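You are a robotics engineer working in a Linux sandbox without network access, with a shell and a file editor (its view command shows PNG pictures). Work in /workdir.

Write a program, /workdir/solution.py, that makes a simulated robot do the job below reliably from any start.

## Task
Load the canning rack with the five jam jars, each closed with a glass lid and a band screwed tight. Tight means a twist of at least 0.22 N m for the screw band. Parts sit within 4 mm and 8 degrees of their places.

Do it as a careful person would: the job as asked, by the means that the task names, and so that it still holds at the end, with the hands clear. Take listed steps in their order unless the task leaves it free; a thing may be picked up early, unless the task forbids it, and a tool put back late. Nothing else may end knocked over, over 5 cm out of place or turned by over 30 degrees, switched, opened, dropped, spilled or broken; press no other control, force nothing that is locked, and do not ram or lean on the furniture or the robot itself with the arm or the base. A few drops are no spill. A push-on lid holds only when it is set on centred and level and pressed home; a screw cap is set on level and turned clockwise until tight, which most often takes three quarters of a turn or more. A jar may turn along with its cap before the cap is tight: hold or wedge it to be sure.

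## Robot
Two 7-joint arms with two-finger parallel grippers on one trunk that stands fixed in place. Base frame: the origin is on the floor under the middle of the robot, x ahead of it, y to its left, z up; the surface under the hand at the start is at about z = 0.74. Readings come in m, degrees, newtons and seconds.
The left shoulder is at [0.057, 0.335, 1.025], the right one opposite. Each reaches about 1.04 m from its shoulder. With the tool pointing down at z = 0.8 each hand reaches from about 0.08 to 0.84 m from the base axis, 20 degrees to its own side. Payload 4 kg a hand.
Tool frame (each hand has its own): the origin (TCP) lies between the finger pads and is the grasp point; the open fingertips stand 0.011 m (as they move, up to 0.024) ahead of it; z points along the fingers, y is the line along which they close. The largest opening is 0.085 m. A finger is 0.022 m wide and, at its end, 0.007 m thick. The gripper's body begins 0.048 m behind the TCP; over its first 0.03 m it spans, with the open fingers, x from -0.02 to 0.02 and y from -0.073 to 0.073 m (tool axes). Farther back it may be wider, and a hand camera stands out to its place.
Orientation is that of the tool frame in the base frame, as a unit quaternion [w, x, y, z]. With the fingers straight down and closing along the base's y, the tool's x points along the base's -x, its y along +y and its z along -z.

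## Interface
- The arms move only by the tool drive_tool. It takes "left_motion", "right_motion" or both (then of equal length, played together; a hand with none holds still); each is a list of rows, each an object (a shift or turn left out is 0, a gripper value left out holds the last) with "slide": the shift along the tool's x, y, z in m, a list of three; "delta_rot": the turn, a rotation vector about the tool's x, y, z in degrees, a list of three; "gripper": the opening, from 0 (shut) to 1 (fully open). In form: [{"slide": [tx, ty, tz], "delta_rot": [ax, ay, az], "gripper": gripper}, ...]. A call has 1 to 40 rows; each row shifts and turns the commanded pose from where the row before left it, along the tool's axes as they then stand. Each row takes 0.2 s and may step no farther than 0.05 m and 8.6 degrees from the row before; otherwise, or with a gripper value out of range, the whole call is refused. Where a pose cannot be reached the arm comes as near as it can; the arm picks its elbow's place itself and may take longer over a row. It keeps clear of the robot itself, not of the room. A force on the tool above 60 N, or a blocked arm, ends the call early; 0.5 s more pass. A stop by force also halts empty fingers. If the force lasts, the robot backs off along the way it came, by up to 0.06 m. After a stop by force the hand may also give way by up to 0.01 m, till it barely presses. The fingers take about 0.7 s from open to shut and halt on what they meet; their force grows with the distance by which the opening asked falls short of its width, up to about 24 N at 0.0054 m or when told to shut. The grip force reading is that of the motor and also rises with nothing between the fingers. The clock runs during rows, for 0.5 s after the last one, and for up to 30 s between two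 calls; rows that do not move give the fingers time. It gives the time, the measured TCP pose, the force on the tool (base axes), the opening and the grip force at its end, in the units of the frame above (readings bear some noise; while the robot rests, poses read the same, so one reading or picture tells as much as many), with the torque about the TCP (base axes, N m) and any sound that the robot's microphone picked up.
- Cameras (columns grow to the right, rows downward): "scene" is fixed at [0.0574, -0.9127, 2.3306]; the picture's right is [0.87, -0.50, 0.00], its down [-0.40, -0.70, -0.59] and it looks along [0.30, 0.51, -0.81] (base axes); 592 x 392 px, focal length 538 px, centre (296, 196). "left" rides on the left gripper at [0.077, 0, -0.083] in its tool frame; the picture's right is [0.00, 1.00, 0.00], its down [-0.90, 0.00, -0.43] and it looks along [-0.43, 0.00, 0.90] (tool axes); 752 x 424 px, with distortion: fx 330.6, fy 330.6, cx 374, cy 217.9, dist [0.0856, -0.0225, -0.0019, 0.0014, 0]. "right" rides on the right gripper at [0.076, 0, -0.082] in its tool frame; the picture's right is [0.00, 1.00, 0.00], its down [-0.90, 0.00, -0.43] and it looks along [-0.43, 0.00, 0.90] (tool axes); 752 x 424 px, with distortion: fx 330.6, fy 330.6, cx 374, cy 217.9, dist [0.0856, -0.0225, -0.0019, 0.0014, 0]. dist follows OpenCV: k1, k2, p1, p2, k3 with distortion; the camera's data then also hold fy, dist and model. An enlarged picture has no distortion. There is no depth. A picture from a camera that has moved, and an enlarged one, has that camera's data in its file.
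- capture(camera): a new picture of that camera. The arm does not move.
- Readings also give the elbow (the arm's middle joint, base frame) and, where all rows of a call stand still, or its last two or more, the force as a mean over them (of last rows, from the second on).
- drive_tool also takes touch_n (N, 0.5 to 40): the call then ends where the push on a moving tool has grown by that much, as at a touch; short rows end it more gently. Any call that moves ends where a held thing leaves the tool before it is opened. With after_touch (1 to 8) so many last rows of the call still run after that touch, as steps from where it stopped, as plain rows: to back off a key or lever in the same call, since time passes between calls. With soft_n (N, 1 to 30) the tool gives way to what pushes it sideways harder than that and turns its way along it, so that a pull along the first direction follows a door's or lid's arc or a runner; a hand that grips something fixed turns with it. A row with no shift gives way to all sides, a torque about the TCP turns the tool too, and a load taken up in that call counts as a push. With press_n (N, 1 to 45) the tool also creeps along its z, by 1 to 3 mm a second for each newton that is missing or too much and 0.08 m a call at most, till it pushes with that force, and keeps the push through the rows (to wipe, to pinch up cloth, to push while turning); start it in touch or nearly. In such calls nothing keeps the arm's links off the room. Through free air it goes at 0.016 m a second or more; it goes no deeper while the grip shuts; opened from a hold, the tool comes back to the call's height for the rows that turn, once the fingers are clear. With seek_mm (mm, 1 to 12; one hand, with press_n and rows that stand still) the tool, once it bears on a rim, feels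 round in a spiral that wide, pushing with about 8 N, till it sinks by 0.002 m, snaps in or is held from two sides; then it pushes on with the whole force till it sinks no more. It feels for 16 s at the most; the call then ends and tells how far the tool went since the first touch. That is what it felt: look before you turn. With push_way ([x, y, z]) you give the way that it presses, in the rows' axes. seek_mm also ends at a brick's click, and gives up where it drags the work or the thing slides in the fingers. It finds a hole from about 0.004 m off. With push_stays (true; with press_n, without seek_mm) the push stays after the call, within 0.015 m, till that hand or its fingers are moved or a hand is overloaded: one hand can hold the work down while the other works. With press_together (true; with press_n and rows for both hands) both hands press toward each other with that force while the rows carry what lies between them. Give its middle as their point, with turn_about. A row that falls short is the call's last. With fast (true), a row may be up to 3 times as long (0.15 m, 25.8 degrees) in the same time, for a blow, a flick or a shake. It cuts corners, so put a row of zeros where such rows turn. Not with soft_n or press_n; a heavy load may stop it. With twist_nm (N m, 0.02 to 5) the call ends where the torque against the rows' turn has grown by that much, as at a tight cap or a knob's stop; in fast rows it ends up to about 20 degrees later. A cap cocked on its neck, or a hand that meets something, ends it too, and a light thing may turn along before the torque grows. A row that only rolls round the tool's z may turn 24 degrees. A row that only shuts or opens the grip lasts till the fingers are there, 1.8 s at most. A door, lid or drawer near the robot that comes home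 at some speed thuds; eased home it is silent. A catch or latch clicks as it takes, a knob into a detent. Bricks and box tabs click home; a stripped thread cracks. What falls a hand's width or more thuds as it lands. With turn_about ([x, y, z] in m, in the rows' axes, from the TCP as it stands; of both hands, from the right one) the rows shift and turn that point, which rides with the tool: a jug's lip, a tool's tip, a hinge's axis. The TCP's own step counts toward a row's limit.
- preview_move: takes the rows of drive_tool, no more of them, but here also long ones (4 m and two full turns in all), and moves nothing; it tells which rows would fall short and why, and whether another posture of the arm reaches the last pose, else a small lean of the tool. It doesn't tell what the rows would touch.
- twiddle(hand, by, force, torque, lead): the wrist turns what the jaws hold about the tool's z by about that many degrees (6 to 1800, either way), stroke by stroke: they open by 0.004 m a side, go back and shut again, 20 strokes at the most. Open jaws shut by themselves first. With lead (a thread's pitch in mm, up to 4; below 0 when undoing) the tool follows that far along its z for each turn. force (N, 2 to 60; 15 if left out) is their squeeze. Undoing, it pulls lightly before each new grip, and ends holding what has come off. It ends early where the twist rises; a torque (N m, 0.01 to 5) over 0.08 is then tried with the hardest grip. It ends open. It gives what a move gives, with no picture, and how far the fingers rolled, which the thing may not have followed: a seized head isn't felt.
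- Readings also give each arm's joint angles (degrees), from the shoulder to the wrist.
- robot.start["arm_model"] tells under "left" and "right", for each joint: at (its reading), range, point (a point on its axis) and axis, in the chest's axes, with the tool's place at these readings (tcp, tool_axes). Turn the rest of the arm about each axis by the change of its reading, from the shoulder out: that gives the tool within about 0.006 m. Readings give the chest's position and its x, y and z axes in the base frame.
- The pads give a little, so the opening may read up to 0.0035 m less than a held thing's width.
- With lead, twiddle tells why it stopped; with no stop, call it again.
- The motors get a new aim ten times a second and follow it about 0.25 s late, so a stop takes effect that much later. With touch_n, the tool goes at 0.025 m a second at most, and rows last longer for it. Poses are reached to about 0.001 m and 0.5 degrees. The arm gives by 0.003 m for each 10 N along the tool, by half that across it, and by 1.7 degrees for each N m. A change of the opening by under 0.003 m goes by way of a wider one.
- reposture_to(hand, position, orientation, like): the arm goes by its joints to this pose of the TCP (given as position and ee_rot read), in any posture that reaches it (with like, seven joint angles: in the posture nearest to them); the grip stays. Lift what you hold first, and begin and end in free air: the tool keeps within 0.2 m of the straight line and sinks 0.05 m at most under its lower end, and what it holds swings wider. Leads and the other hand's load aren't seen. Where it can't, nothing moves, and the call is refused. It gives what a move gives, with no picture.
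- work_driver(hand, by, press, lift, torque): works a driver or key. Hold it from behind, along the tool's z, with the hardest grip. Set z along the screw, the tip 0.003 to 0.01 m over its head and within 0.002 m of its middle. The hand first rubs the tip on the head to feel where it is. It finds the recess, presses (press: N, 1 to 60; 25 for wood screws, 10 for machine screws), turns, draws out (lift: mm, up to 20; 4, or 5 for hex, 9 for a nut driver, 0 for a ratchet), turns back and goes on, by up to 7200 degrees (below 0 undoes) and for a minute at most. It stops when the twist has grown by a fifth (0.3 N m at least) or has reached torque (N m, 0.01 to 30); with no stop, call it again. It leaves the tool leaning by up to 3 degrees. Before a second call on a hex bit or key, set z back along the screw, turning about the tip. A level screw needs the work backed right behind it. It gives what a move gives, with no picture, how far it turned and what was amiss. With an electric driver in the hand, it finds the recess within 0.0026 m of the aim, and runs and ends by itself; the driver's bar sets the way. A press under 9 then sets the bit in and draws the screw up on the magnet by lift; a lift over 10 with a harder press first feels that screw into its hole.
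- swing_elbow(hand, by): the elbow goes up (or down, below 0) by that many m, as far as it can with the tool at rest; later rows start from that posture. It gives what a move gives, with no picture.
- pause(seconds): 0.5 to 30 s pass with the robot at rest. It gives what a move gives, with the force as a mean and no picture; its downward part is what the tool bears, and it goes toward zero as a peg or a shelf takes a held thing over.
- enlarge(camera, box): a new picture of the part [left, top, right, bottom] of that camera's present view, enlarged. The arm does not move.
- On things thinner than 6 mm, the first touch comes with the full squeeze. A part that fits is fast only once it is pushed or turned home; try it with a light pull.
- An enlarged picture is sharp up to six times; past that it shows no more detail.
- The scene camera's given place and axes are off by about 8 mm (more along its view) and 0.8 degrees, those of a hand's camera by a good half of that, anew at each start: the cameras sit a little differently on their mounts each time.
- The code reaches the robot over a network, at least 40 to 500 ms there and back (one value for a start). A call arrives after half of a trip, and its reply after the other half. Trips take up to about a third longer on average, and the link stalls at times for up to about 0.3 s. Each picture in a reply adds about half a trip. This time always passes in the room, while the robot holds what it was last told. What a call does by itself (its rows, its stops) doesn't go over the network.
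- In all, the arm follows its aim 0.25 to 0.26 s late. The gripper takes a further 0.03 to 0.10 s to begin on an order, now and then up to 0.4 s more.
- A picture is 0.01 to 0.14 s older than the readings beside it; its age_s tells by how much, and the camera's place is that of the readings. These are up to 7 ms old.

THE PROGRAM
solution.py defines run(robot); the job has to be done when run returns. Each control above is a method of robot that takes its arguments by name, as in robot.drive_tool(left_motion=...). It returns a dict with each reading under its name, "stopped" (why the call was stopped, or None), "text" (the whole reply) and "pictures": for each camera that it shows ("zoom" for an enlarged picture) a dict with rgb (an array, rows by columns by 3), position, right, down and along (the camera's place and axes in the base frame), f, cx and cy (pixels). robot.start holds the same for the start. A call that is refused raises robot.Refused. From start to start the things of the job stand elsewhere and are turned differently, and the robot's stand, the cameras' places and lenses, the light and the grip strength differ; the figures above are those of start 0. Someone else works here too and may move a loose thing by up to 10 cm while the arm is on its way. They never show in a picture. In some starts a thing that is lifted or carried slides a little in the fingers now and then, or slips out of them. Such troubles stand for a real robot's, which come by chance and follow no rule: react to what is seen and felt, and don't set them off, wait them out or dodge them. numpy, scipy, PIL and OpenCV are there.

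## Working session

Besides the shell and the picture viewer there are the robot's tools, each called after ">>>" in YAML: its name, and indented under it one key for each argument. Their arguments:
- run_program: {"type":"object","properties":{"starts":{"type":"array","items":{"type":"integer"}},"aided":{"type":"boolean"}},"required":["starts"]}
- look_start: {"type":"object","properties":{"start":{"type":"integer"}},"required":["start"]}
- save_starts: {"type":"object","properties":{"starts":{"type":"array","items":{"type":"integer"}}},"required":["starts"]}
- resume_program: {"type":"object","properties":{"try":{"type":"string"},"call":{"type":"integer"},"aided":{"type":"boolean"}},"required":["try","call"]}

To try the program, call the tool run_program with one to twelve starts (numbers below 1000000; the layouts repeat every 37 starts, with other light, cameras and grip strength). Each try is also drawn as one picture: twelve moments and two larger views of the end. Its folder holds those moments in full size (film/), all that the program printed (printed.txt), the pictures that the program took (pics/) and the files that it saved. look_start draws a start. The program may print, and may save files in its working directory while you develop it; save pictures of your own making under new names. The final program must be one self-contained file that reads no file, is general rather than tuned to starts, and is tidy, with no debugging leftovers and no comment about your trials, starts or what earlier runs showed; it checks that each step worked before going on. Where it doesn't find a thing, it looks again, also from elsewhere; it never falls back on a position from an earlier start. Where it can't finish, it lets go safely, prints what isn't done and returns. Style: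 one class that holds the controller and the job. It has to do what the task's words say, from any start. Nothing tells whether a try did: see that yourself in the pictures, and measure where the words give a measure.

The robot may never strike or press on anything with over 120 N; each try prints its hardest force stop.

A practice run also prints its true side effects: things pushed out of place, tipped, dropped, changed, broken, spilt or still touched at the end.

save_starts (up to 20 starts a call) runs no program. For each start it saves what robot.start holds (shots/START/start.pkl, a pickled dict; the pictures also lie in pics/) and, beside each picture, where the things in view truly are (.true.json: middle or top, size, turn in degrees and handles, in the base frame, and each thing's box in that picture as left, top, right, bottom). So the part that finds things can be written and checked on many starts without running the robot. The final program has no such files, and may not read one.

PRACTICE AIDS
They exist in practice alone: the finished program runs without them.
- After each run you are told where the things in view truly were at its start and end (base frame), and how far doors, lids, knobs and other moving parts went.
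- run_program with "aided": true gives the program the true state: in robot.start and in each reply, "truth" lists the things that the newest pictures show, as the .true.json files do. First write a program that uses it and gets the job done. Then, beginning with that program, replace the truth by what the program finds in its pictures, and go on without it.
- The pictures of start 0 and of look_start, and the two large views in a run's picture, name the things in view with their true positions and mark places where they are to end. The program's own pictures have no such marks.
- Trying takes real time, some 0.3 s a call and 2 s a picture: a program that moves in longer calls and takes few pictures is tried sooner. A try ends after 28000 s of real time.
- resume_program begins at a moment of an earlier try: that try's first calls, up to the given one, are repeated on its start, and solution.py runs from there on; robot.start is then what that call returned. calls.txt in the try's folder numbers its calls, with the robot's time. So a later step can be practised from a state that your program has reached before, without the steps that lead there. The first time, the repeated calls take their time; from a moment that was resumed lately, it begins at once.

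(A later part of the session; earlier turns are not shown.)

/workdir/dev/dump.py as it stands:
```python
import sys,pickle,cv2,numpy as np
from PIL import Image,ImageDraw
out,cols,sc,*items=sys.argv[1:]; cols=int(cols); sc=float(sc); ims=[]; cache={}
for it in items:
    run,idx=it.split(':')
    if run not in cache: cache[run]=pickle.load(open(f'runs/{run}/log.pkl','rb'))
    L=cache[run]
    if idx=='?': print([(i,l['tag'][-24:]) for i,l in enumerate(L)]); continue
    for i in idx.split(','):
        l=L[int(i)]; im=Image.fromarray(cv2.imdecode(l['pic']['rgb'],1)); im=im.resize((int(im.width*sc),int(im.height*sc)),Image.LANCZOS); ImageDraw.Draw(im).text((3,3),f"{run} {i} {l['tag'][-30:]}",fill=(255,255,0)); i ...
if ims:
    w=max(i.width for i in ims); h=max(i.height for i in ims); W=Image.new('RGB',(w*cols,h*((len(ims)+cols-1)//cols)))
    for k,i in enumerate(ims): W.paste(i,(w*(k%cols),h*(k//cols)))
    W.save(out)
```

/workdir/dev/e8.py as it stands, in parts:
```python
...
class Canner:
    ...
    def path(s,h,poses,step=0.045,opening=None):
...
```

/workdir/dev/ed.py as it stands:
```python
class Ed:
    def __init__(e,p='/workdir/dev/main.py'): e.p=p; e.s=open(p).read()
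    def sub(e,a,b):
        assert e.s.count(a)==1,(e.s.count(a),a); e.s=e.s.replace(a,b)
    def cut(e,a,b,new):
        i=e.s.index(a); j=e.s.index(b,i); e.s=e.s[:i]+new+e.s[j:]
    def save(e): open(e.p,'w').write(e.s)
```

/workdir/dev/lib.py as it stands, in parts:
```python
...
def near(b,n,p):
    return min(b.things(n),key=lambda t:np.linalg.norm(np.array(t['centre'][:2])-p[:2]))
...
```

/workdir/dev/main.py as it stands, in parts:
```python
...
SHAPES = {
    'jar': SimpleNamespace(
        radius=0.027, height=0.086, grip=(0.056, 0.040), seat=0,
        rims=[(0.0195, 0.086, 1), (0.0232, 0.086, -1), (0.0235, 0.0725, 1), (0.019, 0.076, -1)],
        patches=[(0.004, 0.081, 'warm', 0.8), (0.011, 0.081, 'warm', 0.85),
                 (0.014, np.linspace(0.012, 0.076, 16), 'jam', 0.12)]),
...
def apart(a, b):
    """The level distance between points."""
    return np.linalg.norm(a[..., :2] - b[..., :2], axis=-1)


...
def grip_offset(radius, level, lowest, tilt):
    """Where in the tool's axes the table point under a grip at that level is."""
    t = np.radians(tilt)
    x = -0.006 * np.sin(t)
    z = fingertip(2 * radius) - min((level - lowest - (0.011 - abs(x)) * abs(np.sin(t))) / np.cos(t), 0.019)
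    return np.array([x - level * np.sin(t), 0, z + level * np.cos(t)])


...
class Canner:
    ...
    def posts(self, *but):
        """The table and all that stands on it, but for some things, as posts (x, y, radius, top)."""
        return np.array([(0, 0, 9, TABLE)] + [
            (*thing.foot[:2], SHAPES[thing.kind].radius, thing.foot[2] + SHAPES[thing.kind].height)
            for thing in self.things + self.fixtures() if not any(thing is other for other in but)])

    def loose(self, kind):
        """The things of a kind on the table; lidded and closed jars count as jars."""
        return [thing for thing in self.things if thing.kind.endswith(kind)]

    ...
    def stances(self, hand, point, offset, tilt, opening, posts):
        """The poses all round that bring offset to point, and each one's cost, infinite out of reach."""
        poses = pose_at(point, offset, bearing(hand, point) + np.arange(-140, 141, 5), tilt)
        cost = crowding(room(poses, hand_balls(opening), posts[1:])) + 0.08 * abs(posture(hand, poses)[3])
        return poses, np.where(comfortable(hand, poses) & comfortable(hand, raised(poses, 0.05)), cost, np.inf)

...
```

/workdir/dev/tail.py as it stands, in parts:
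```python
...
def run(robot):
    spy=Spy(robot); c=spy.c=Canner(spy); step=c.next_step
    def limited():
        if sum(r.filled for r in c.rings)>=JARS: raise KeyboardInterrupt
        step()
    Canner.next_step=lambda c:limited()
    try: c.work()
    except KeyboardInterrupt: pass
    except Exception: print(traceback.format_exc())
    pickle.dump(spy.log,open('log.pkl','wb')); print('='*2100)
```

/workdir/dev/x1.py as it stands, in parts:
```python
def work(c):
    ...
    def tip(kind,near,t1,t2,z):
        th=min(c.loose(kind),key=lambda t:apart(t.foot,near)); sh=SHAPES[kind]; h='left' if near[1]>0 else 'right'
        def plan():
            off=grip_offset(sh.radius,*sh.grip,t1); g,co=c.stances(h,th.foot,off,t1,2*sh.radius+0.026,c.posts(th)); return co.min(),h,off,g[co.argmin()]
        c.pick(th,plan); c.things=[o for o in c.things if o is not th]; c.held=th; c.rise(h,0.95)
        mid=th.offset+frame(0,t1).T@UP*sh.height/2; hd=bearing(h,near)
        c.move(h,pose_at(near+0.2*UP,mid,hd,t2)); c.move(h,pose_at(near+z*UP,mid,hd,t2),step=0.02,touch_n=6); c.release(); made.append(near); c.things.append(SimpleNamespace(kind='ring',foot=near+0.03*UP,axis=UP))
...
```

```bash
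cd /workdir && sed -n 312,570p dev/main.py
```

```text
def wrist(hand, poses):
    """Where the wrist is, from the shoulder."""
    return poses[..., :3] - HAND * frame(poses[..., 3], poses[..., 4])[..., 2] - SHOULDER[hand]


def corner(a, b, c):
    """A triangle's angle between its sides a and b, in radians."""
    return np.arccos(np.clip((a * a + b * b - c * c) / (2 * a * b), -1, 1))


def posture(hand, poses):
    """With the elbow up: the wrist's distance from the shoulder, and the wrist's roll, bend and spin."""
    x, y, z = np.moveaxis(wrist(hand, poses), -1, 0)
    stretch = np.sqrt(x * x + y * y + z * z)
    dip = corner(stretch, FOREARM, UPPER_ARM) - np.arcsin(z / stretch)
    forearm = frame(np.degrees(np.arctan2(y, x)), 90 - np.degrees(dip))
    m = np.swapaxes(forearm, -1, -2) @ frame(poses[..., 3], poses[..., 4])
    return (stretch, *np.degrees([np.arctan2(-m[..., 1, 2], -m[..., 0, 2]), np.arccos(m[..., 2, 2].clip(-1, 1)),
                                  np.arctan2(-m[..., 2, 1], m[..., 2, 0])]))


def comfortable(hand, poses, slack=0):
    """Which poses keep the arm off its limits and off a straight wrist, where that would flip over."""
    stretch, roll, bend, spin = posture(hand, poses)
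    return ((abs(stretch - 0.489) < 0.227 + 0.002 * slack) & (abs(roll) < 125 + 2 * slack)
            & (abs(bend - 64) < 45 + slack) & (abs(spin) < 145 + 2 * slack))


def within_reach(hand, poses, far=0.724):
    """The poses, drawn level toward the shoulder or pushed off it as far as the arm needs."""
    reach = wrist(hand, poses)
    level = np.linalg.norm(reach[..., :2], axis=-1, keepdims=True)
    low, high = (np.sqrt(np.maximum(limit ** 2 - reach[..., 2:] ** 2, 1e-4)) for limit in (0.258, far))
    return np.concatenate([poses[..., :2] + reach[..., :2] * (level.clip(low, high) / level - 1), poses[..., 2:]], -1)


def view_pose(hand, point, heading, tilt, angle, z):
    """The pose at height z whose camera sees the point at that angle from the fingers' direction."""
    camera, ray = frame(heading, tilt) @ CAMERA, frame(heading, tilt - angle)[:, 2]
    position = point + ray * (z + camera[2] - point[2]) / ray[2] - camera
    return within_reach(hand, np.r_[position, heading, tilt], 0.71)


def side_way(feet, heading):
    """The poses by which a hand comes down beside a jar at each of the feet, and in to hold it."""
    return np.array([pose_at(feet + height * UP, back * UP, heading, HOLD_TILT) for back, height in
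                     ((0.12, 0.2), (0.08, HOLD_HEIGHT), (0.043, HOLD_HEIGHT), (0.006, HOLD_HEIGHT))])


def fingertip(opening):
    """How far the fingertips stand ahead of the tool's origin."""
    return np.sqrt(0.0572 ** 2 - (opening / 2 - 0.005) ** 2) - 0.0327


def grip_offset(radius, level, lowest, tilt):
    """Where in the tool's axes the table point under a grip at that level is."""
    t = np.radians(tilt)
    x = -0.006 * np.sin(t)
    z = fingertip(2 * radius) - min((level - lowest - (0.011 - abs(x)) * abs(np.sin(t))) / np.cos(t), 0.019)
    return np.array([x - level * np.sin(t), 0, z + level * np.cos(t)])


def hand_balls(opening):
    """Balls (x, y, z, radius) in the tool's axes that fill the fingers, the wrist and the camera."""
    finger = [(x, opening / 2 + r, fingertip(opening) - back, r) for back, r, half in
              ((0.004, 0.004, 0.007), (0.016, 0.006, 0.006), (0.03, 0.009, 0.005), (0.05, 0.016, 0.005))
              for x in (-half, half)] + [(0, 0.053, -0.068, 0.02)]
    return np.array(finger + [(x, -y, z, r) for x, y, z, r in finger]
                    + [(0, 0, z, 0.046) for z in (-0.1, -0.14, -0.19, -0.25)]
                    + [(0, 0, -HAND, 0.062), (0.082, 0, -0.094, 0.033), (0.055, 0, -0.165, 0.045)])


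def gaps(poses, balls, posts):
    """How far each ball's middle is beside and over each post (x, y, radius, top), at each pose."""
    centres = poses[..., None, :3] + balls[:, :3] @ np.swapaxes(frame(poses[..., 3], poses[..., 4]), -1, -2)
    return apart(centres[..., None, :], posts) - posts[:, 2], centres[..., 2:] - posts[:, 3]


def room(poses, balls, posts):
    """The least distance between the balls and the posts at each pose."""
    beside, over = gaps(poses, balls, posts)
    distance = np.hypot(beside.clip(0), over.clip(0)) + np.maximum(beside, over).clip(None, 0)
    return (distance - balls[:, 3:]).min((-1, -2))


def crowding(clearance):
    """The cost of having so little room."""
    return 4000 * (0.008 - clearance).clip(0) + 300 * (0.03 - clearance).clip(0)


def longest_arc(headings, allowed):
    """The highest and the lowest heading of the longest unbroken run of allowed ones."""
    index = np.flatnonzero(allowed)
    if not len(index):
        raise RuntimeError('there is no room to turn the band')
    run = max(np.split(index, np.flatnonzero(np.diff(index) > 1) + 1), key=len)
    return headings[run[-1]], headings[run[0]]


# ---------------------------------------------------------------------------------- controller and job

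class Canner:
    """Drives the two arms through the job.  A step that fails raises RuntimeError."""

    def __init__(self, robot):
        self.robot = robot
        self.now = robot.start
        self.aim = {hand: self.measured(hand) for hand in SIDE}
        self.heading = {hand: bearing(hand, self.aim[hand][0]) - side * self.now[hand + '_joint angles'][6]
                        for hand, side in SIDE.items()}
        self.mount = {hand: np.zeros(6) for hand in SIDE}
        self.parked = set()
        self.held = None        # the thing being carried, with its hand, offset, tilt and origin
        self.rack = None        # x, y and turn
        self.rings = [SimpleNamespace(kind='ring', foot=None, axis=UP, filled=False) for _ in RINGS]
        self.things = []        # what lies loose on the table
        self.views = []         # of the table, from the last survey
        self.jar = None         # the jar in work
        self.turned = 0         # how far its band is screwed on
        self.tight = False

    # ------------------------------------------------------------------ moving

    def measured(self, hand):
        return (np.array(self.now[hand + '_position']),
                Rotation.from_quat(np.roll(self.now[hand + '_ee_rot'], -1)).as_matrix())

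    def pose(self, hand):
        """The commanded pose, with its heading unwound."""
        position, axes = self.aim[hand]
        turn = np.degrees(np.arctan2(axes[0, 1], -axes[1, 1])) - self.heading[hand]
        return np.r_[position, self.heading[hand] + (turn + 180) % 360 - 180,
                     np.degrees(np.arctan2(axes[2, 0], -axes[2, 2]))]

    def drive(self, hand, poses, opening=None, **guard):
        """Play the poses as rows.  Returns whether the guard (a touch or a twist) ended them.

        A sixth number in a pose rolls the tool about its fingers.
        """
        self.parked.discard(hand)
        for first in range(0, len(poses), 40):
            part, rows = poses[first:first + 40], []
            position, axes = self.aim[hand]
            for pose in part:
                turned = frame(*pose[3:5]) @ Rotation.from_euler('z', sum(pose[5:]), degrees=True).as_matrix()
                rows.append({'slide': (axes.T @ (pose[:3] - position)).tolist(),
                             'delta_rot': Rotation.from_matrix(axes.T @ turned).as_rotvec(degrees=True).tolist()})
                position, axes = pose[:3], turned
            if opening is not None:
                rows[0]['gripper'] = min(opening / WIDEST, 1)
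            self.now = self.robot.drive_tool(**{hand + '_motion': rows}, **guard)
            self.aim[hand], self.heading[hand] = (position, axes), part[len(part) // 2][3]
            stopped = self.now['stopped']
            if stopped or 'out of reach' in self.now['text']:
                self.aim[hand] = self.measured(hand)
                if guard and stopped and 'asked' in stopped:
                    return True
                raise RuntimeError(stopped or f'the {hand} hand fell short of its aim')
        return False

    def move(self, hand, *goals, step=0.04, opening=None, **guard):
        """Go through the goals along straight lines.  Returns whether the guard ended the move."""
        legs = []
        for a, b in zip((self.pose(hand),) + goals, goals):
            count = max(np.linalg.norm((b - a)[:3]) / step, np.linalg.norm((b - a)[3:]) / 7.5)
            legs.append(np.linspace(a, b, int(count) + 2)[1:])
        return self.drive(hand, within_reach(hand, np.concatenate(legs)), opening, **guard)

    def settle(self, hand, pose):
        """Take out what the arm, in free air, is still off its position."""
        for _ in range(3):
            position = self.measured(hand)[0]
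            if apart(position, pose) < 0.0006 and abs(position[2] - pose[2]) < 0.001:
                break
            self.aim[hand] = (position, self.aim[hand][1])
            self.move(hand, pose)

    def grip(self, hand, opening):
        """Set the fingers and return how far apart they end."""
        self.now = self.robot.drive_tool(**{hand + '_motion': [{'gripper': min(opening / WIDEST, 1)}]})
        if self.now['stopped']:
            self.aim[hand] = self.measured(hand)
        return self.now[hand + '_opening']

    def take_hold(self, hand, kind):
        if abs(self.grip(hand, 0) - 2 * SHAPES[kind].radius) > 0.004:
            raise RuntimeError(f'the fingers did not close on the {kind}')

    def rise(self, hand, z=CRUISE):
        pose = self.pose(hand)
        if pose[2] < z - 0.002:
            self.move(hand, raised(pose, z - pose[2]), step=0.015 if self.held else 0.03)

    def travel(self, hand, goal, opening=None):
        """Take an empty hand to a pose over everything; it hangs straight on the way where it must."""
        self.rise(hand)
        start = self.pose(hand)
        direct = comfortable(hand, within_reach(hand, np.linspace(start, goal, 20)), slack=6).all()
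        stops = [] if direct else [pose * [1, 1, 1, 1, 0] for pose in (start, goal)]
        self.move(hand, *stops, goal, opening=opening)
        self.aim[hand] = self.measured(hand)

    def carry(self, goal, *but):
        """Take the held thing to a pose or, if things are in the way, to just high enough over it."""
        hand, radius = self.held.hand, SHAPES[self.held.kind].radius
        start = self.pose(hand)
        line = np.linspace(start, goal, 40) * [1, 1, 0, 1, 1]
        balls = np.r_[hand_balls(2 * radius), [[*self.held.offset, radius + 0.01]]]
        beside, over = gaps(line, balls, self.posts(*but))
        below = np.r_[balls[:-1, 3] + 0.008, 0.03][:, None]
        z = max((below - over)[beside < balls[:, 3:] + 0.012].max(), start[2], goal[2])
        self.rise(hand, z)
        self.move(hand, raised(goal, z - goal[2]), step=0.03)

    def reposture(self, hand, pose, joints):
        self.parked.discard(hand)
        self.now = self.robot.reposture_to(
            hand=hand, position=pose[:3].tolist(), like=joints,
            orientation=np.roll(Rotation.from_matrix(frame(*pose[3:])).as_quat(), 1).tolist())
        self.aim[hand], self.heading[hand] = self.measured(hand), pose[3]
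        if self.now['stopped']:
            raise RuntimeError(self.now['stopped'])

    def level(self, hand, goal):
        """Bend a parked hand's wrist up, and take the hand to a nearly level pose over everything."""
        self.reposture(hand, LEVEL[hand], LEVEL_JOINTS)
        self.move(hand, goal)
        self.aim[hand] = self.measured(hand)

    def contorted(self, hand):
        """Whether the arm has left the posture that the plans assume: elbow up, wrist bent down."""
        pose, joints = self.pose(hand), self.now[hand + '_joint angles']
        return abs(joints[2]) > 90 or joints[5] < 0 or abs(joints[4] - SIDE[hand] * posture(hand, pose)[1]) > 100

    def raise_elbow(self, hand):
        across = np.cross(UP, wrist(hand, self.pose(hand)))
        if abs((self.now[hand + '_elbow'] - SHOULDER[hand]) @ across) > 0.09 * np.linalg.norm(across):
            with suppress(self.robot.Refused):
                self.now = self.robot.swing_elbow(hand=hand, by=0.3)
                self.aim[hand] = self.measured(hand)

    def park(self, hand):
        if hand not in self.parked:
            self.rise(hand)
            if self.pose(hand)[4] > HOLD_TILT - 3:
                self.move(hand, LEVEL[hand])
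            else:
                self.travel(hand, PARKED[hand], WIDEST)
            if self.contorted(hand):
                self.reposture(hand, PARKED[hand], PARKED_JOINTS)
            self.parked.add(hand)

    def use(self, hand):
        """Give the table to one hand."""
        self.park(OTHER[hand])
        self.rise(hand)
        if self.contorted(hand):
            self.park(hand)
        self.raise_elbow(hand)
```

```bash
cd /workdir && sed -n 570,806p dev/main.py
```

```text
        self.raise_elbow(hand)

    # ------------------------------------------------------------------ looking

    def capture(self, hand):
        return self.robot.capture(camera=hand)['pictures'][hand]

    def look(self, hand):
        return study(mounted(self.capture(hand), self.mount[hand]))

    def overview(self, round_):
        """(hand, picture) pairs that cover the table; each round takes them from other places."""
        stands = ([(0.42, 0.3), (0.68, 0.3)], [(0.55, 0.1), (0.74, 0.2), (0.58, 0.5)],
                  [(0.36, 0.12), (0.36, 0.52), (0.72, 0.48)])[round_]
        pictures = []
        for hand in sorted(SIDE, key=lambda hand: hand in self.parked):
            self.use(hand)
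            for x, y in stands:
                self.travel(hand, np.array([x, y * SIDE[hand], TABLE + 0.31, 0, 25]), WIDEST)
                pictures.append((hand, self.capture(hand)))
        return pictures

    def calibrate(self, hand, near):
        """See the rack from several sides, to learn how this hand's camera sits.  Returns the rack's pose."""
        self.use(hand)
        rack, sightings = np.r_[near[:2], 0], []
        for side, tilt, z in ((20, 20, 1.0), (85, 25, 0.92), (0, 0, 0.9), (-85, 25, 0.92), (-100, 0, 0.9)):
            centre = np.r_[rack[:2], PLATE]
            self.travel(hand, view_pose(hand, centre, bearing(hand, centre) + side, tilt, 18, z), WIDEST)
            picture = self.capture(hand)
            view = mounted(picture, self.mount[hand])
            match = match_rack(view, rack, *((0.025, 4) if sightings else (0.12, 90)))
            if match:
                sightings.append((picture, *match[1:]))
                self.mount[hand], rack = fit_mount(sightings, match[0])
        if len(sightings) < 4:
            self.mount[hand] = np.zeros(6)
            raise RuntimeError('the rack is not where it was seen')
        # The holes look the same after half a turn; the rings do not.
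        views = [study(mounted(picture, self.mount[hand])) for picture, _, _ in sightings]
        return max((rack, rack + [0, 0, np.pi]), key=lambda rack: sum(
            outline(view, on_rack(rack, RINGS), SHAPES['ring'].rims).sum() for view in views))

    def set_rack(self, rack):
        self.rack = rack
        for ring, foot in zip(self.rings, on_rack(rack, RINGS)):
            ring.foot = foot

    def fixtures(self):
        """The rack, its rings and the jars in them."""
        return ([SimpleNamespace(kind='rack', foot=np.r_[self.rack[:2], TABLE], axis=UP)] + self.rings
                + [SimpleNamespace(kind='closed jar', foot=ring.foot, axis=UP) for ring in self.rings if ring.filled])

    def posts(self, *but):
        """The table and all that stands on it, but for some things, as posts (x, y, radius, top)."""
        return np.array([(0, 0, 9, TABLE)] + [
            (*thing.foot[:2], SHAPES[thing.kind].radius, thing.foot[2] + SHAPES[thing.kind].height)
            for thing in self.things + self.fixtures() if not any(thing is other for other in but)])

    def loose(self, kind):
        """The things of a kind on the table; lidded and closed jars count as jars."""
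        return [thing for thing in self.things if thing.kind.endswith(kind)]

    def wanted(self, kind):
        """How many jars, lids or bands should be on the table."""
        used = {'jar': [], 'band': ['closed jar'], 'lid': ['closed jar', 'lidded jar']}[kind]
        return sum(not ring.filled for ring in self.rings) - sum(thing.kind in used for thing in self.things)

    def missing(self):
        return [kind for kind in ('jar', 'lid', 'band') if len(self.loose(kind)) < self.wanted(kind)]

    def survey(self):
        """Find the rack and the loose things, looking from more places while any are missing."""
        if self.rack is not None:
            self.inspect_rack()
        pictures = []
        for round_ in range(3):
            pictures += self.overview(round_)
            if self.rack is None:
                self.find_rack([study(mounted(picture, np.zeros(6))) for _, picture in pictures])
            if self.rack is not None:
                self.views = [study(mounted(picture, self.mount[hand])) for hand, picture in pictures]
                self.take_stock(self.views)
                if not self.missing():
                    break
        if self.rack is None:
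            raise RuntimeError('the rack is not in sight')

    def find_rack(self, views):
        racks = [rack for view in views for rack in find(view, 'rack', np.r_[view.origin[:2], TABLE], 0.45)
                 if not any(bare(other, rack) for other in views)]
        if racks:
            near = max(racks, key=lambda rack: rack.score).foot
            poses = [self.calibrate(hand, near) for hand in sorted(SIDE, key=lambda hand: hand in self.parked)]
            self.set_rack(poses[-1])

    def inspect_rack(self):
        """See from above where the rack is and in which of its rings a closed jar stands."""
        hand = 'left' if self.rack[1] > 0 else 'right'
        self.use(hand)
        seen = np.zeros(len(self.rings), bool)
        for side in (0, 70, -70):
            top = np.r_[self.rack[:2], PLATE + 0.05]
            self.travel(hand, view_pose(hand, top, bearing(hand, top) + side, 20, 18, TABLE + 0.23), WIDEST)
            view = self.look(hand)
            located = self.locate(view, self.rings[0])
            seen |= [any(jar.score > 0.5 and apart(jar.foot, ring.foot) < 0.005
                         for jar in find(view, 'closed jar', ring.foot, 0.003, 0)) for ring in self.rings]
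            if seen.all() or located and list(seen) == [ring.filled for ring in self.rings]:
                break
        for ring, filled in zip(self.rings, seen):
            ring.filled = filled

    def take_stock(self, views):
        """List the loose things that some view shows and no view denies."""
        seen = [(thing, view) for view in views for kind in ('jar', 'lid', 'band', 'lidded jar', 'closed jar')
                for thing in find(view, kind, np.r_[view.origin[:2], TABLE], 0.45)]
        for thing, view in seen:
            if self.jar and thing.kind == self.jar.kind and apart(thing.foot, self.jar.foot) < 0.015:
                thing.score += 0.1
        self.things = []
        for thing, view in sorted(seen, key=lambda pair: -pair[0].score):
            if (thing.score > 0.5 and not hidden(view, thing, self.things + self.fixtures())
                    and not any(bare(other, thing) for other in views)):
                self.things.append(thing)
        self.things = [thing for kind in ('jar', 'lid', 'band') for thing in self.loose(kind)[:self.wanted(kind)]]
        self.jar = next(iter(self.loose('closed jar') + self.loose('lidded jar')), None)

    def locate(self, view, thing):
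        """Update where a thing is from a view of it.  Returns whether it shows."""
        if thing.kind == 'ring':
            match = match_rack(view, self.rack, 0.006, 3) or match_rack(view, self.rack, 0.12, 45)
            if not match or len(match[1]) < 25 and apart(match[0], self.rack) > 0.006:
                return False
            self.set_rack(match[0])
            return True
        others = [other for other in self.things + self.fixtures() if other is not thing]
        heights = np.arange(0, 0.009, 0.002) if thing.kind == 'closed jar' else [0]
        seen = [twin for z in heights for twin in find(view, thing.kind, np.r_[thing.foot[:2], TABLE + z], 0.13)
                if twin.score > 0.45 and (apart(twin.foot, thing.foot) < 0.01 or not hidden(view, twin, others))]
        if seen:
            thing.foot = max(seen, key=lambda twin: twin.score - 2 * apart(twin.foot, thing.foot)).foot
        return bool(seen)

    def sight(self, hand, thing, heading, tilt, z):
        """Find a thing from close by; if it does not show, from higher up.  Returns the view."""
        for higher, angle in ((0, 10 if self.held else 24), (0.07, 8), (0.15, 10 if self.held else 30)):
            top = thing.foot + SHAPES[thing.kind].height * UP
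            pose = view_pose(hand, top, heading, tilt, angle, z + higher)
            if self.held:
                self.carry(pose)
            else:
                self.travel(hand, pose, 2 * SHAPES[thing.kind].radius + 0.026)
            view = self.look(hand)
            if self.locate(view, thing):
                return view
        raise RuntimeError(f'the {thing.kind} is not where it was')

    def check_grip(self, view):
        """See how the held thing sits in the fingers, and note it if it has slid."""
        held = self.held
        position, axes = self.measured(held.hand)
        heading, tilt = self.pose(held.hand)[3:]
        score, foot, lean = fit_held(view, SHAPES[held.kind].rims, position + axes @ held.offset, heading)
        offset = axes.T @ (foot - position) * [1, 0, 1]
        if score > 0.4 and (np.linalg.norm(offset - held.offset) > 0.002 or abs(lean) > 3):
            held.offset, held.tilt, held.slid = offset, tilt + lean, True

    # ------------------------------------------------------------------ planning

    def stances(self, hand, point, offset, tilt, opening, posts):
        """The poses all round that bring offset to point, and each one's cost, infinite out of reach."""
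        poses = pose_at(point, offset, bearing(hand, point) + np.arange(-140, 141, 5), tilt)
        cost = crowding(room(poses, hand_balls(opening), posts[1:])) + 0.08 * abs(posture(hand, poses)[3])
        return poses, np.where(comfortable(hand, poses) & comfortable(hand, raised(poses, 0.05)), cost, np.inf)

    def plan(self, thing, target):
        """(cost, hand, its grip's offset, its grasp) of the best way to take a thing to a target."""
        shape, plans = SHAPES[thing.kind], []
        for hand in SIDE:
            for tilt in range(0, 56, 5):
                offset = grip_offset(shape.radius, *shape.grip, tilt)
                grasps, cost = self.stances(hand, thing.foot, offset, tilt, 2 * shape.radius + 0.026, self.posts(thing))
                _, then = self.stances(hand, target.foot + shape.seat * UP, offset, tilt,
                                       2 * shape.radius + 0.01, self.posts(thing, target))
                plans.append((cost.min() + then.min() + tilt + 8 * (hand in self.parked),
                              hand, offset, grasps[cost.argmin()]))
        return min(plans, key=lambda plan: plan[0])

    def easiest(self, kind, target):
        if not self.loose(kind):
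            raise RuntimeError(f'no {kind} is in sight')
        return min(self.loose(kind), key=lambda thing: self.plan(thing, target)[0] + 20 * apart(thing.foot, target.foot))

    def workplace(self, jar, spots):
        """(cost, spot, hand, heading) of the best way to hold a jar from the side at one of the spots."""
        posts = self.posts(jar)[1:]
        clearance = (apart(spots[:, None], posts) - posts[:, 2]).min(1) - 0.05
        far = np.max([apart(spots, shoulder) for shoulder in SHOULDER.values()], 0)
        options = [(np.inf, None, None, None)]
        for hand, side in SIDE.items():
            for heading in -side * np.arange(20, 111, 10):
                way = side_way(spots, heading)
                stretch, roll, bend, _ = posture(hand, np.r_[np.linspace(LEVEL[hand], way[0], 6), way])
                turns = np.array([pose_at(spots + 0.15 * UP, 0 * UP, heading + side * k, 0) for k in (0, 35)])
                able = (((abs(stretch - 0.49) < 0.21) & (abs(roll) > 30) & (abs(bend - 64) < 42)).all(0)
                        & comfortable(OTHER[hand], turns).all(0) & (clearance > -0.005))
                if able.any():
                    cost = (crowding(room(way[1:, able], hand_balls(WIDEST), posts).min(0) - 0.004)
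                            + crowding(clearance[able]) + 100 * abs(far[able] - 0.6)
                            + 0.1 * abs(heading + 70 * side) + 4 * (hand == 'right'))
                    options.append((cost.min(), spots[able][cost.argmin()], hand, heading))
        return min(options, key=lambda option: option[0])

    # ------------------------------------------------------------------ handling

    def pick(self, thing, plan):
        """Grip a thing as plan() says, by (cost, hand, offset, grasp), once it is seen to keep its place."""
        for _ in range(8):
            cost, hand, offset, grasp = plan()
            if cost == np.inf:
                raise RuntimeError(f'the {thing.kind} is out of reach')
            before, top = thing.foot, thing.foot[2] + SHAPES[thing.kind].height
            self.use(hand)
            self.sight(hand, thing, *grasp[3:], max(CRUISE, top + 0.06))
            if apart(thing.foot, before) < 0.006:
                before, grasp = thing.foot, pose_at(thing.foot, offset, *grasp[3:])
                self.move(hand, *(raised(grasp, z - grasp[2]) for z in (self.pose(hand)[2], top + 0.035)), step=0.025)
                self.aim[hand] = self.measured(hand)
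                if self.locate(self.look(hand), thing) and apart(thing.foot, before) < 0.003:
                    return self.grasp(hand, thing, pose_at(thing.foot, offset, *grasp[3:]))
        raise RuntimeError(f'the {thing.kind} does not keep its place')

    def grasp(self, hand, thing, pose):
        """Go down to a pose and shut the fingers on a thing."""
        if self.move(hand, pose, step=0.02, touch_n=5):
            raise RuntimeError(f'the hand met something on its way down to the {thing.kind}')
```

```bash
cd /workdir && sed -n 278,312p dev/main.py; cat dev/main.py dev/tail.py dev/x1.py > solution.py; python -c "import solution"
```

```text
    def misfit(x):
        errors = [(project(mounted(picture, x[:6]), on_rack(x[6:9], holes) + own) - pixels).ravel() / 0.3
                  for (picture, pixels, holes), own in zip(sightings, x[9:].reshape(-1, 3))]
        return np.concatenate(errors + [x[:6] / 0.007, x[9:] / 0.0007])

    x = least_squares(misfit, np.r_[np.zeros(6), rack, np.zeros(3 * len(sightings))],
                      loss='soft_l1', f_scale=3, x_scale=0.001).x
    return x[:6], x[6:9]


# ---------------------------------------------------------------------------------- the arm's geometry

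def frame(heading, tilt):
    """The tool's axes, as columns."""
    h, t = np.radians(np.broadcast_arrays(heading, tilt))
    out, t = np.stack([np.cos(h), np.sin(h), 0 * h], -1), t[..., None]
    x, z = np.cos(t) * out + np.sin(t) * UP, np.sin(t) * out - np.cos(t) * UP
    return np.stack([x, np.cross(z, x), z], -1)


def pose_at(point, offset, heading, tilt):
    """The poses that bring a point of the tool (offset, in its axes) to a point of the room."""
    position = point - frame(heading, tilt) @ offset
    return np.stack(np.broadcast_arrays(*np.moveaxis(position, -1, 0), heading, tilt), -1).astype(float)


def raised(pose, by):
    return pose + [0, 0, by, 0, 0]


def bearing(hand, point):
    return np.degrees(np.arctan2(point[..., 1] - SHOULDER[hand][1], point[..., 0] - SHOULDER[hand][0]))


def wrist(hand, poses):
```

>>> run_program:
  starts: [5]
  aided: true

```text
start 5: the program ran to its end; ended at 127 s after 50 calls; force stops 0; side effects: canner lid2 is still touched; picture: runs/017_start5/film.png
truly, at the start (base frame, m): canning rack middle [0.532, 0.144, 0.757], turned 5.0 degrees; apricot jam jar middle [0.438, 0.386, 0.783], turned -12.0 degrees; glass jar lid middle [0.729, -0.11, 0.748], turned -51.0 degrees; apricot jam jar middle [0.661, 0.313, 0.783], turned 19.0 degrees; glass jar lid middle [0.442, -0.06, 0.748], turned -95.0 degrees; apricot jam jar middle [0.721, 0.507, 0.783], turned 96.0 degrees; glass jar lid middle [0.836, -0.28, 0.748], turned -169.0 degrees; apricot jam jar middle [0.529, 0.349, 0.783], turned 12.0 degrees; glass jar lid middle [0.761, 0.162, 0.748], turned -152.0 degrees; apricot jam jar middle [0.41, 0.476, 0.783], turned 98.0 degrees; glass jar lid middle [0.732, -0.412, 0.748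], turned 8.0 degrees; screw band middle [0.641, -0.26, 0.752], turned 52.0 degrees; screw band middle [0.457, -0.243, 0.752], turned -149.0 degrees; screw band middle [0.727, 0.024, 0.752], turned 13.0 degrees; screw band middle [0.832, 0.059, 0.752], turned -96.0 degrees; screw band middle [0.585, -0.104, 0.752], turned 8.0 degrees
truly, at the end (base frame, m): canning rack middle [0.532, 0.144, 0.757], turned 5.0 degrees; apricot jam jar middle [0.438, 0.386, 0.783], turned -12.0 degrees; glass jar lid middle [0.729, -0.11, 0.748], turned -51.0 degrees; apricot jam jar middle [0.661, 0.313, 0.783], turned 19.0 degrees; glass jar lid middle [0.5, 0.007, 1.037], turned -180.0 degrees; apricot jam jar middle [0.721, 0.507, 0.783], turned 96.0 degrees; glass jar lid middle [0.836, -0.28, 0.748], turned -169.0 degrees; apricot jam jar middle [0.529, 0.349, 0.783], turned 12.0 degrees; glass jar lid middle [0.761, 0.162, 0.748], turned -152.0 degrees; apricot jam jar middle [0.41, 0.476, 0.783], turned 98.0 degrees; glass jar lid middle [0.732, -0.412, 0.748], turned 8.0 degrees; screw band middle [0.641, -0.26, 0.752], turned 52.0 degrees; screw band middle [0.457, -0.243, 0.752], turned -149.0 degrees; screw band middle [0.727, 0.024, 0.752], turned 13.0 degrees; screw band middle [0.832, 0.059, 0.752], turned -96.0 degrees; screw band middle [0.585, -0.104, 0.752], turned 8.0 degrees
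~~~~~~~^^
  File "solution.py", line 911, in turn_over
    self.drive(taker, [[*far, roll] for roll in rolls])
    ~~~~~~~~~~^^^^^^^^^^^^^^^^^^^^^^^^^^^^^^^^^^^^^^^^^
  File "solution.py", line 457, in drive
    rows.append({'slide': (axes.T @ (pose[:3] - position)).tolist(),
                                     ~~~~~~~~~^~~~~~~~~~
TypeError: unsupported operand type(s) for -: 'list' and 'list'

=================================================================================================================================================================================================================================================================================================================================================================================================================================================================================================================================================================================================================================================================================================================================================================================================================================================================================================================================================================================================================================================================================================================================================================================================================================================================================================================================================================================================================================================================================================================================================================================================================================================================================================================================================================================================================================================================================================================================================================================================================================================================================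===================================================================================================
```

```bash
cd /workdir && python - <<'E'
import sys; sys.path.insert(0,'dev')
from ed import Ed
e=Ed(); e.sub("part, rows = poses[first:first + 40], []","part, rows = np.array(poses[first:first + 40]), []"); e.save()
E
sed -i "s/print('='\*2100)/print('='*1500)/" dev/tail.py
cat dev/main.py dev/tail.py dev/x1.py > solution.py; python -c "import solution"; tail -15 runs/017_start5/printed.txt | cut -c1-220; grep reposture runs/017_start5/printed.txt
```

```text
  File "solution.py", line 1143, in run
    try: c.work()
         ~~~~~~^^
  File "solution.py", line 1159, in work
    th=min(c.loose(kind),key=lambda t:apart(t.foot,spot(0.4,-0.1))); c.take(th,th); c.turn_over(); c.set_down(spot(0.36,-0.1) if kind=='lid' else spot(0.48,-0.1)); made.append(th.foot); th.kind='ring'
                                                                                    ~~~~~~~~~~~^^
  File "solution.py", line 911, in turn_over
    self.drive(taker, [[*far, roll] for roll in rolls])
    ~~~~~~~~~~^^^^^^^^^^^^^^^^^^^^^^^^^^^^^^^^^^^^^^^^^
  File "solution.py", line 457, in drive
    rows.append({'slide': (axes.T @ (pose[:3] - position)).tolist(),
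                                     ~~~~~~~~~^~~~~~~~~~
TypeError: unsupported operand type(s) for -: 'list' and 'list'

============================================================================================================================================================================================================================
47 111.4 reposture left [ 0.69  0.61  1.15  5.   90.  ] [-38.3, 29.4, 0.0, 110.6, 40.7, -57.3, -25.0]
49 123.2 reposture right [ 0.69 -0.61  1.15 -5.   90.  ] [-38.8, 29.4, -0.8, 110.6, 40.5, -57.0, -24.3]
```

>>> run_program:
  starts: [5]
  aided: true

```text
start 5: the program ran to its end; ended at 284 s after 101 calls; force stops 0; side effects: none; picture: runs/018_start5/film.png
truly, at the start (base frame, m): canning rack middle [0.532, 0.144, 0.757], turned 5.0 degrees; apricot jam jar middle [0.438, 0.386, 0.783], turned -12.0 degrees; glass jar lid middle [0.729, -0.11, 0.748], turned -51.0 degrees; apricot jam jar middle [0.661, 0.313, 0.783], turned 19.0 degrees; glass jar lid middle [0.442, -0.06, 0.748], turned -95.0 degrees; apricot jam jar middle [0.721, 0.507, 0.783], turned 96.0 degrees; glass jar lid middle [0.836, -0.28, 0.748], turned -169.0 degrees; apricot jam jar middle [0.529, 0.349, 0.783], turned 12.0 degrees; glass jar lid middle [0.761, 0.162, 0.748], turned -152.0 degrees; apricot jam jar middle [0.41, 0.476, 0.783], turned 98.0 degrees; glass jar lid middle [0.732, -0.412, 0.748], turned 8.0 degrees; screw band middle [0.641, -0.26, 0.752], turned 52.0 degrees; screw band middle [0.457, -0.243, 0.752], turned -149.0 degrees; screw band middle [0.727, 0.024, 0.752], turned 13.0 degrees; screw band middle [0.832, 0.059, 0.752], turned -96.0 degrees; screw band middle [0.585, -0.104, 0.752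], turned 8.0 degrees
truly, at the end (base frame, m): 
05.417    74.583 ] 0.0563 [-0.2, 0.6, 4.0] [-14.9, 49.5, -26.7, 107.0, 96.2, -71.1, 62.8] [  0.53 -71.79  87.22 132.47]
89 250.3 reposture right [ 0.38 -0.58  0.97  0.    0.  ] [-38.2, 17.7, -0.2, 100.0, 0.1, 62.3, 38.0]
92 265.8 reposture left [0.38 0.58 0.97 0.   0.  ] [-38.4, 17.6, -0.5, 100.0, 0.4, 62.3, 37.9]
94 271.4 check_grip 4 [-0.0001  0.      0.0471] 0.0 err [ -0.4   0.1 -23.7] tilt 179 yaw -154.0
98 280.4 move touch False [0.1, 0.0, -0.4] short -1.7
Traceback (most recent call last):
  File "solution.py", line 1143, in run
    try: c.work()
         ~~~~~~^^
  File "solution.py", line 1160, in work
    tip('jar',spot(0.34,0.25),45,-40,0.036)
    ~~~^^^^^^^^^^^^^^^^^^^^^^^^^^^^^^^^^^^^
  File "solution.py", line 1155, in tip
    c.pick(th,plan); c.things=[o for o in c.things if o is not th]; c.held=th; c.rise(h,0.95)
    ~~~~~~^^^^^^^^^
  File "solution.py", line 791, in pick
    raise RuntimeError(f'the {thing.kind} is out of reach')
RuntimeError: the jar is out of reach

===============================================================================================================================================================================================================================================================================================================================================================================================================================================================================================================================================================================================================================================================================================================================================================================================================================================================================================================================================================================================================================================================================================================================================================================================================================================================================================================================================================================================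=============================================================================================================================================================
```

```bash
cd /workdir && grep -v take_stock runs/018_start5/printed.txt | cut -c1-200 | head -50; python dev/dump.py tmp/a.png 2 1 '018_start5:?'
```

```text
23 46.7 calibrate right [ 0.0055 -0.0047 -0.0001 -0.0007 -0.0023  0.0039] [0.532  0.1447 0.0781] err [0.  0.7 0. ] tilt 0 yaw 5.0
35 72.3 calibrate left [ 0.0023  0.0021 -0.0044 -0.009   0.0032  0.0011] [0.5323 0.1436 0.0835] err [ 0.3 -0.4  0. ] tilt 0 yaw 5.0
38 81.4 locate lid True [ 0.4414 -0.0601  0.74  ] err [-0.6 -0.1  0. ] tilt 0 yaw -95.0
40 83.9 locate lid True [ 0.4411 -0.0604  0.74  ] err [-0.9 -0.4  0. ] tilt 0 yaw -95.0
43 89.2 take_hold left lid [  0.4411  -0.0604   0.7671 -45.6237   0.    ] 0.0459 [0.9, -0.2, 0.7] [49.3, 49.7, 6.5, 84.8, -7.3, 46.0, 5.8] [ 0.55  0.   46.33 -0.2 ]
46 107.9 reposture left [ 0.69  0.61  1.15  5.   90.  ] [-38.6, 29.6, -0.3, 110.4, 40.8, -57.8, -24.8]
48 119.9 reposture right [ 0.69 -0.61  1.15 -5.   90.  ] [-38.7, 29.4, -0.6, 110.4, 40.6, -57.0, -24.8]
52 134.5 take_hold right lid [  0.5     -0.0111   1.04   105.417   74.583 ] 0.0462 [-0.6, -1.3, 0.1] [-16.1, 48.8, -26.3, 107.3, 97.4, -71.5, 62.0] [   0.53   70.98   88.07 -132.88]
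56 149.0 reposture left [0.38 0.58 0.97 0.   0.  ] [-37.8, 17.5, 0.5, 100.4, -0.2, 62.0, 38.3]
59 164.7 reposture right [ 0.38 -0.58  0.97  0.    0.  ] [-38.1, 17.6, 0.1, 100.1, 0.0, 62.2, 38.2]
61 169.7 check_grip 4 [ 0.0014 -0.      0.0329] 0.2 err [ 1.4  1.  -5.9] tilt 180 yaw -2.0
66 179.6 move touch True [-0.3, -0.7, 0.0] short 14.3
71 186.4 locate band True [ 0.4574 -0.2419  0.74  ] err [0.4 1.1 0. ] tilt 0 yaw -149.0
73 189.6 locate band True [ 0.4576 -0.2421  0.74  ] err [0.6 0.9 0. ] tilt 0 yaw -149.0
76 195.3 take_hold right band [ 0.4576 -0.2421  0.7637 13.1388  0.    ] 0.0563 [0.5, -0.4, -0.5] [5.2, 39.4, -10.2, 113.7, 14.1, 28.1, -12.6] [ 0.41  0.   27.65 -0.08]
79 209.8 reposture right [ 0.69 -0.61  1.15 -5.   90.  ] [-38.2, 29.5, 0.3, 110.5, 40.6, -57.7, -24.6]
81 220.9 reposture left [ 0.69  0.61  1.15  5.   90.  ] [-39.1, 29.6, -0.9, 110.4, 40.7, -57.3, -24.4]
85 234.8 take_hold left band [   0.5      -0.0003    1.04   -105.417    74.583 ] 0.0563 [-0.2, 0.6, 4.0] [-14.9, 49.5, -26.7, 107.0, 96.2, -71.1, 62.8] [  0.53 -71.79  87.22 132.47]
89 250.3 reposture right [ 0.38 -0.58  0.97  0.    0.  ] [-38.2, 17.7, -0.2, 100.0, 0.1, 62.3, 38.0]
92 265.8 reposture left [0.38 0.58 0.97 0.   0.  ] [-38.4, 17.6, -0.5, 100.0, 0.4, 62.3, 37.9]
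94 271.4 check_grip 4 [-0.0001  0.      0.0471] 0.0 err [ -0.4   0.1 -23.7] tilt 179 yaw -154.0
98 280.4 move touch False [0.1, 0.0, -0.4] short -1.7
Traceback (most recent call last):
  File "solution.py", line 1143, in run
    try: c.work()
         ~~~~~~^^
  File "solution.py", line 1160, in work
    tip('jar',spot(0.34,0.25),45,-40,0.036)
    ~~~^^^^^^^^^^^^^^^^^^^^^^^^^^^^^^^^^^^^
  File "solution.py", line 1155, in tip
    c.pick(th,plan); c.things=[o for o in c.things if o is not th]; c.held=th; c.rise(h,0.95)
    ~~~~~~^^^^^^^^^
  File "solution.py", line 791, in pick
    raise RuntimeError(f'the {thing.kind} is out of reach')
RuntimeError: the jar is out of reach

========================================================================================================================================================================================================
[(0, 'survey/overview'), (1, 'survey/overview'), (2, 'survey/overview'), (3, 'survey/overview'), (4, 'rvey/find_rack/calibrate'), (5, 'rvey/find_rack/calibrate'), (6, 'rvey/find_rack/calibrate'), (7, 'rvey/find_rack/calibrate'), (8, 'rvey/find_rack/calibrate'), (9, 'rvey/find_rack/calibrate'), (10, 'rvey/find_rack/calibrate'), (11, 'rvey/find_rack/calibrate'), (12, 'rvey/find_rack/calibrate'), (13, 'rvey/find_rack/calibrate'), (14, 'take/pick/sight'), (15, 'take/pick'), (16, 'set_down'), (17, 'take/pick/sight'), (18, 'take/pick'), (19, 'set_down')]
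```

View /workdir/runs/018_start5/film.png

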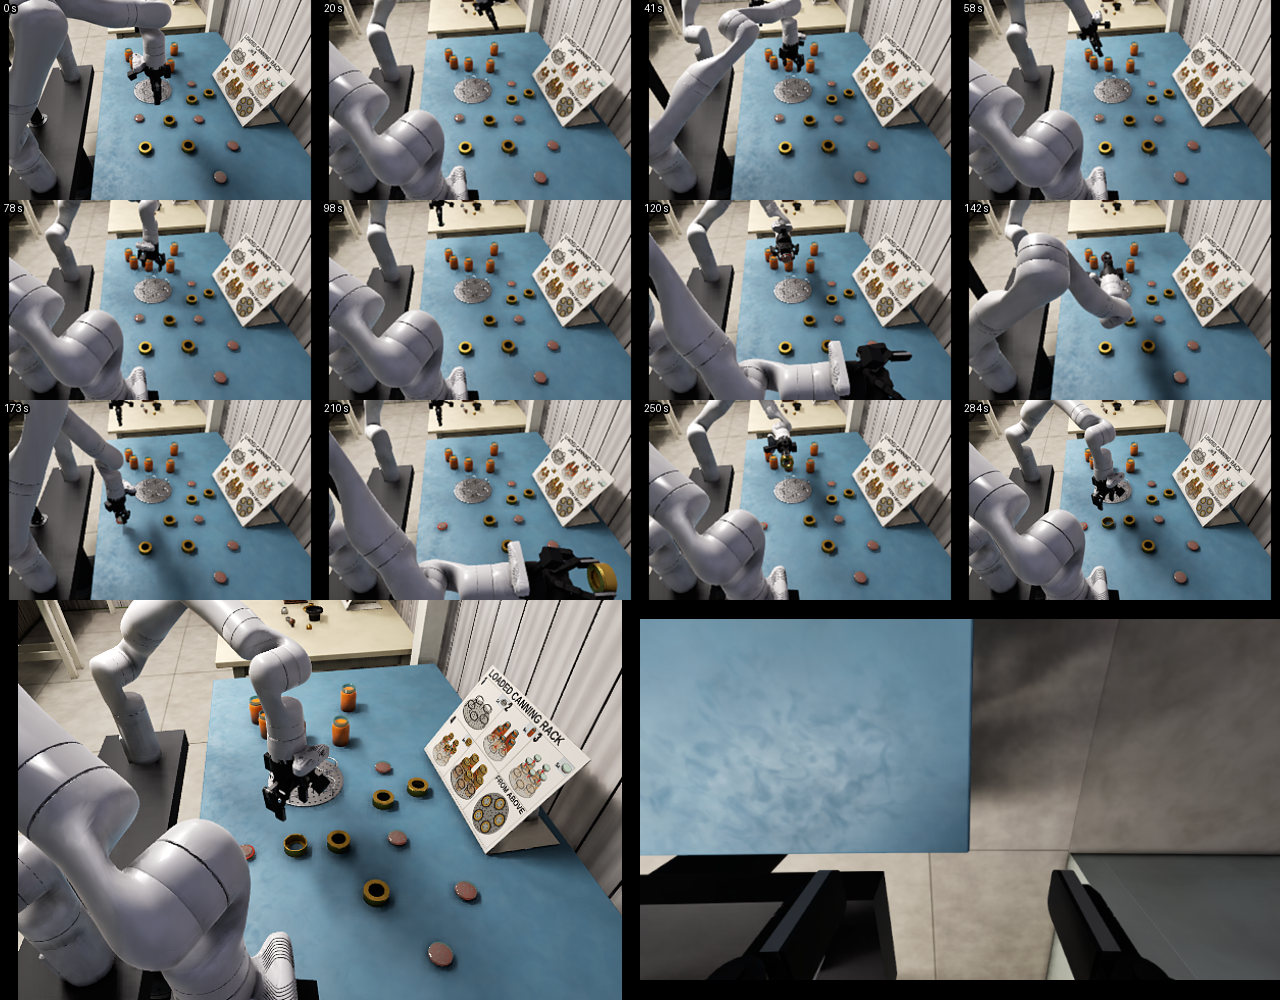

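```bash
cd /workdir && python - <<'E'
import sys; sys.path.insert(0,'dev')
from ed import Ed
e=Ed('dev/x1.py')
e.sub("th=min(c.loose(kind),key=lambda t:apart(t.foot,near)); sh=SHAPES[kind]; h='left' if near[1]>0 else 'right'",
"sh=SHAPES[kind]; h='left' if near[1]>0 else 'right'; th=min(c.loose(kind),key=lambda t:c.stances(h,t.foot,grip_offset(sh.radius,*sh.grip,t1),t1,2*sh.radius+0.026,c.posts(t))[1].min())")
e.save()
E
cat dev/main.py dev/tail.py dev/x1.py > solution.py; python -c "import solution"; python dev/dump.py tmp/a.png 2 1 '018_start5:16,19'
```

```text
(no output)
```

>>> run_program:
  starts: [5]
  aided: true

```text
start 5: the program ran to its end; ended at 451 s after 175 calls; force stops 0; side effects: none; picture: runs/019_start5/film.png
truly, at the start (base frame, m): canning rack middle [0.532, 0.144, 0.757], turned 5.0 degrees; apricot jam jar middle [0.438, 0.386, 0.783], turned -12.0 degrees; glass jar lid middle [0.729, -0.11, 0.748], turned -51.0 degrees; apricot jam jar middle [0.661, 0.313, 0.783], turned 19.0 degrees; glass jar lid middle [0.442, -0.06, 0.748], turned -95.0 degrees; apricot jam jar middle [0.721, 0.507, 0.783], turned 96.0 degrees; glass jar lid middle [0.836, -0.28, 0.748], turned -169.0 degrees; apricot jam jar middle [0.529, 0.349, 0.783], turned 12.0 degrees; glass jar lid middle [0.761, 0.162, 0.748], turned -152.0 degrees; apricot jam jar middle [0.41, 0.476, 0.783], turned 98.0 degrees; glass jar lid middle [0.732, -0.412, 0.748], turned 8.0 degrees; screw band middle [0.641, -0.26, 0.752], turned 52.0 degrees; screw band middle [0.457, -0.243, 0.752], turned -149.0 degrees; screw band middle [0.727, 0.024, 0.752], turned 13.0 degrees; screw band middle [0.832, 0.059, 0.752], turned -96.0 degrees; screw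 band middle [0.585, -0.104, 0.752], turned 8.0 degrees
truly, at the end (base frame, m): canning rack middle [0.532, 0.144, 0.757], turned 5.0 degrees; apricot jam jar middle [0.438, 0.386, 0.783], turned -12.0 degrees; glass jar lid middle [0.729, -0.11, 0.748], turned -51.0 degrees; apricot jam jar middle [0.661, 0.313, 0.783], turned 19.0 degrees; apricot jam jar middle [0.336, 0.252, 0.767], turned -108.0 degrees; glass jar lid middle [0.836, -0.28, 0.748], turned -169.0 degrees; apricot jam jar middle [0.529, 0.349, 0.783], turned 12.0 degrees; glass jar lid middle [0.761, 0.162, 0.748], turned -152.0 degrees; apricot jam jar middle [0.41, 0.476, 0.783], turned 98.0 degrees; glass jar lid middle [0.732, -0.412, 0.748], turned 8.0 degrees; screw band middle [0.641, -0.26, 0.752], turned 52.0 degrees; screw band middle [0.479, -0.099, 0.752], turned -154.0 degrees; screw band middle [0.383, -0.4, 0.768], turned -101.0 degrees; screw band middle [0.832, 0.059, 0.752], turned -96.0 degrees; screw band middle [0.585, -0.104, 0.752], turned 8.0 degrees
.53 -71.79  87.22 132.47]
90 248.6 reposture right [ 0.38 -0.58  0.97  0.    0.  ] [-38.4, 17.8, -0.2, 99.9, -0.1, 62.3, 38.2]
93 265.3 reposture left [0.38 0.58 0.97 0.   0.  ] [-37.6, 17.7, 0.7, 100.1, 0.0, 62.2, 38.4]
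95 270.7 check_grip 4 [0.0003 0.     0.0453] 0.0 
100 280.9 move touch False [-0.5, 0.1, -0.3] short -0.4
105 290.1 locate jar True [0.7216 0.5065 0.74  ] 
107 292.5 locate jar True [0.7219 0.5062 0.74  ] 
109 298.2 take_hold left jar [ 0.7219  0.5062  0.802  99.4111 45.    ] 0.0541 [0.2, -0.4, 0.9] [12.3, 76.8, 35.3, 37.0, 10.2, 78.4, -102.7] [   0.7    43.79   84.47 -113.44]
112 313.3 move touch False [0.0, 0.4, -2.5] short -1.1
117 323.3 locate band True [0.7266 0.0248 0.74  ] 
119 326.5 locate band True [0.7269 0.0248 0.74  ] 
122 332.3 take_hold right band [ 0.7255  0.0203  0.7643 73.2563 55.    ] 0.056 [1.0, 0.4, 0.6] [-10.1, 78.9, -46.8, 68.0, -18.9, 24.3, 94.9] [   0.61   81.47   47.32 -125.36]
125 347.5 move touch False [0.3, 0.2, 0.0] short -0.4
[]
[]
[]
[]
============================================================================================================================================================================================================================================================================================================================================================================================================================================================================================================================================================================================================================================================================================================================================================================================================================================================================================================================================================================================================================================================================================================================================================================================================================================================================================================================================================================================================================================================================================================================================================
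```

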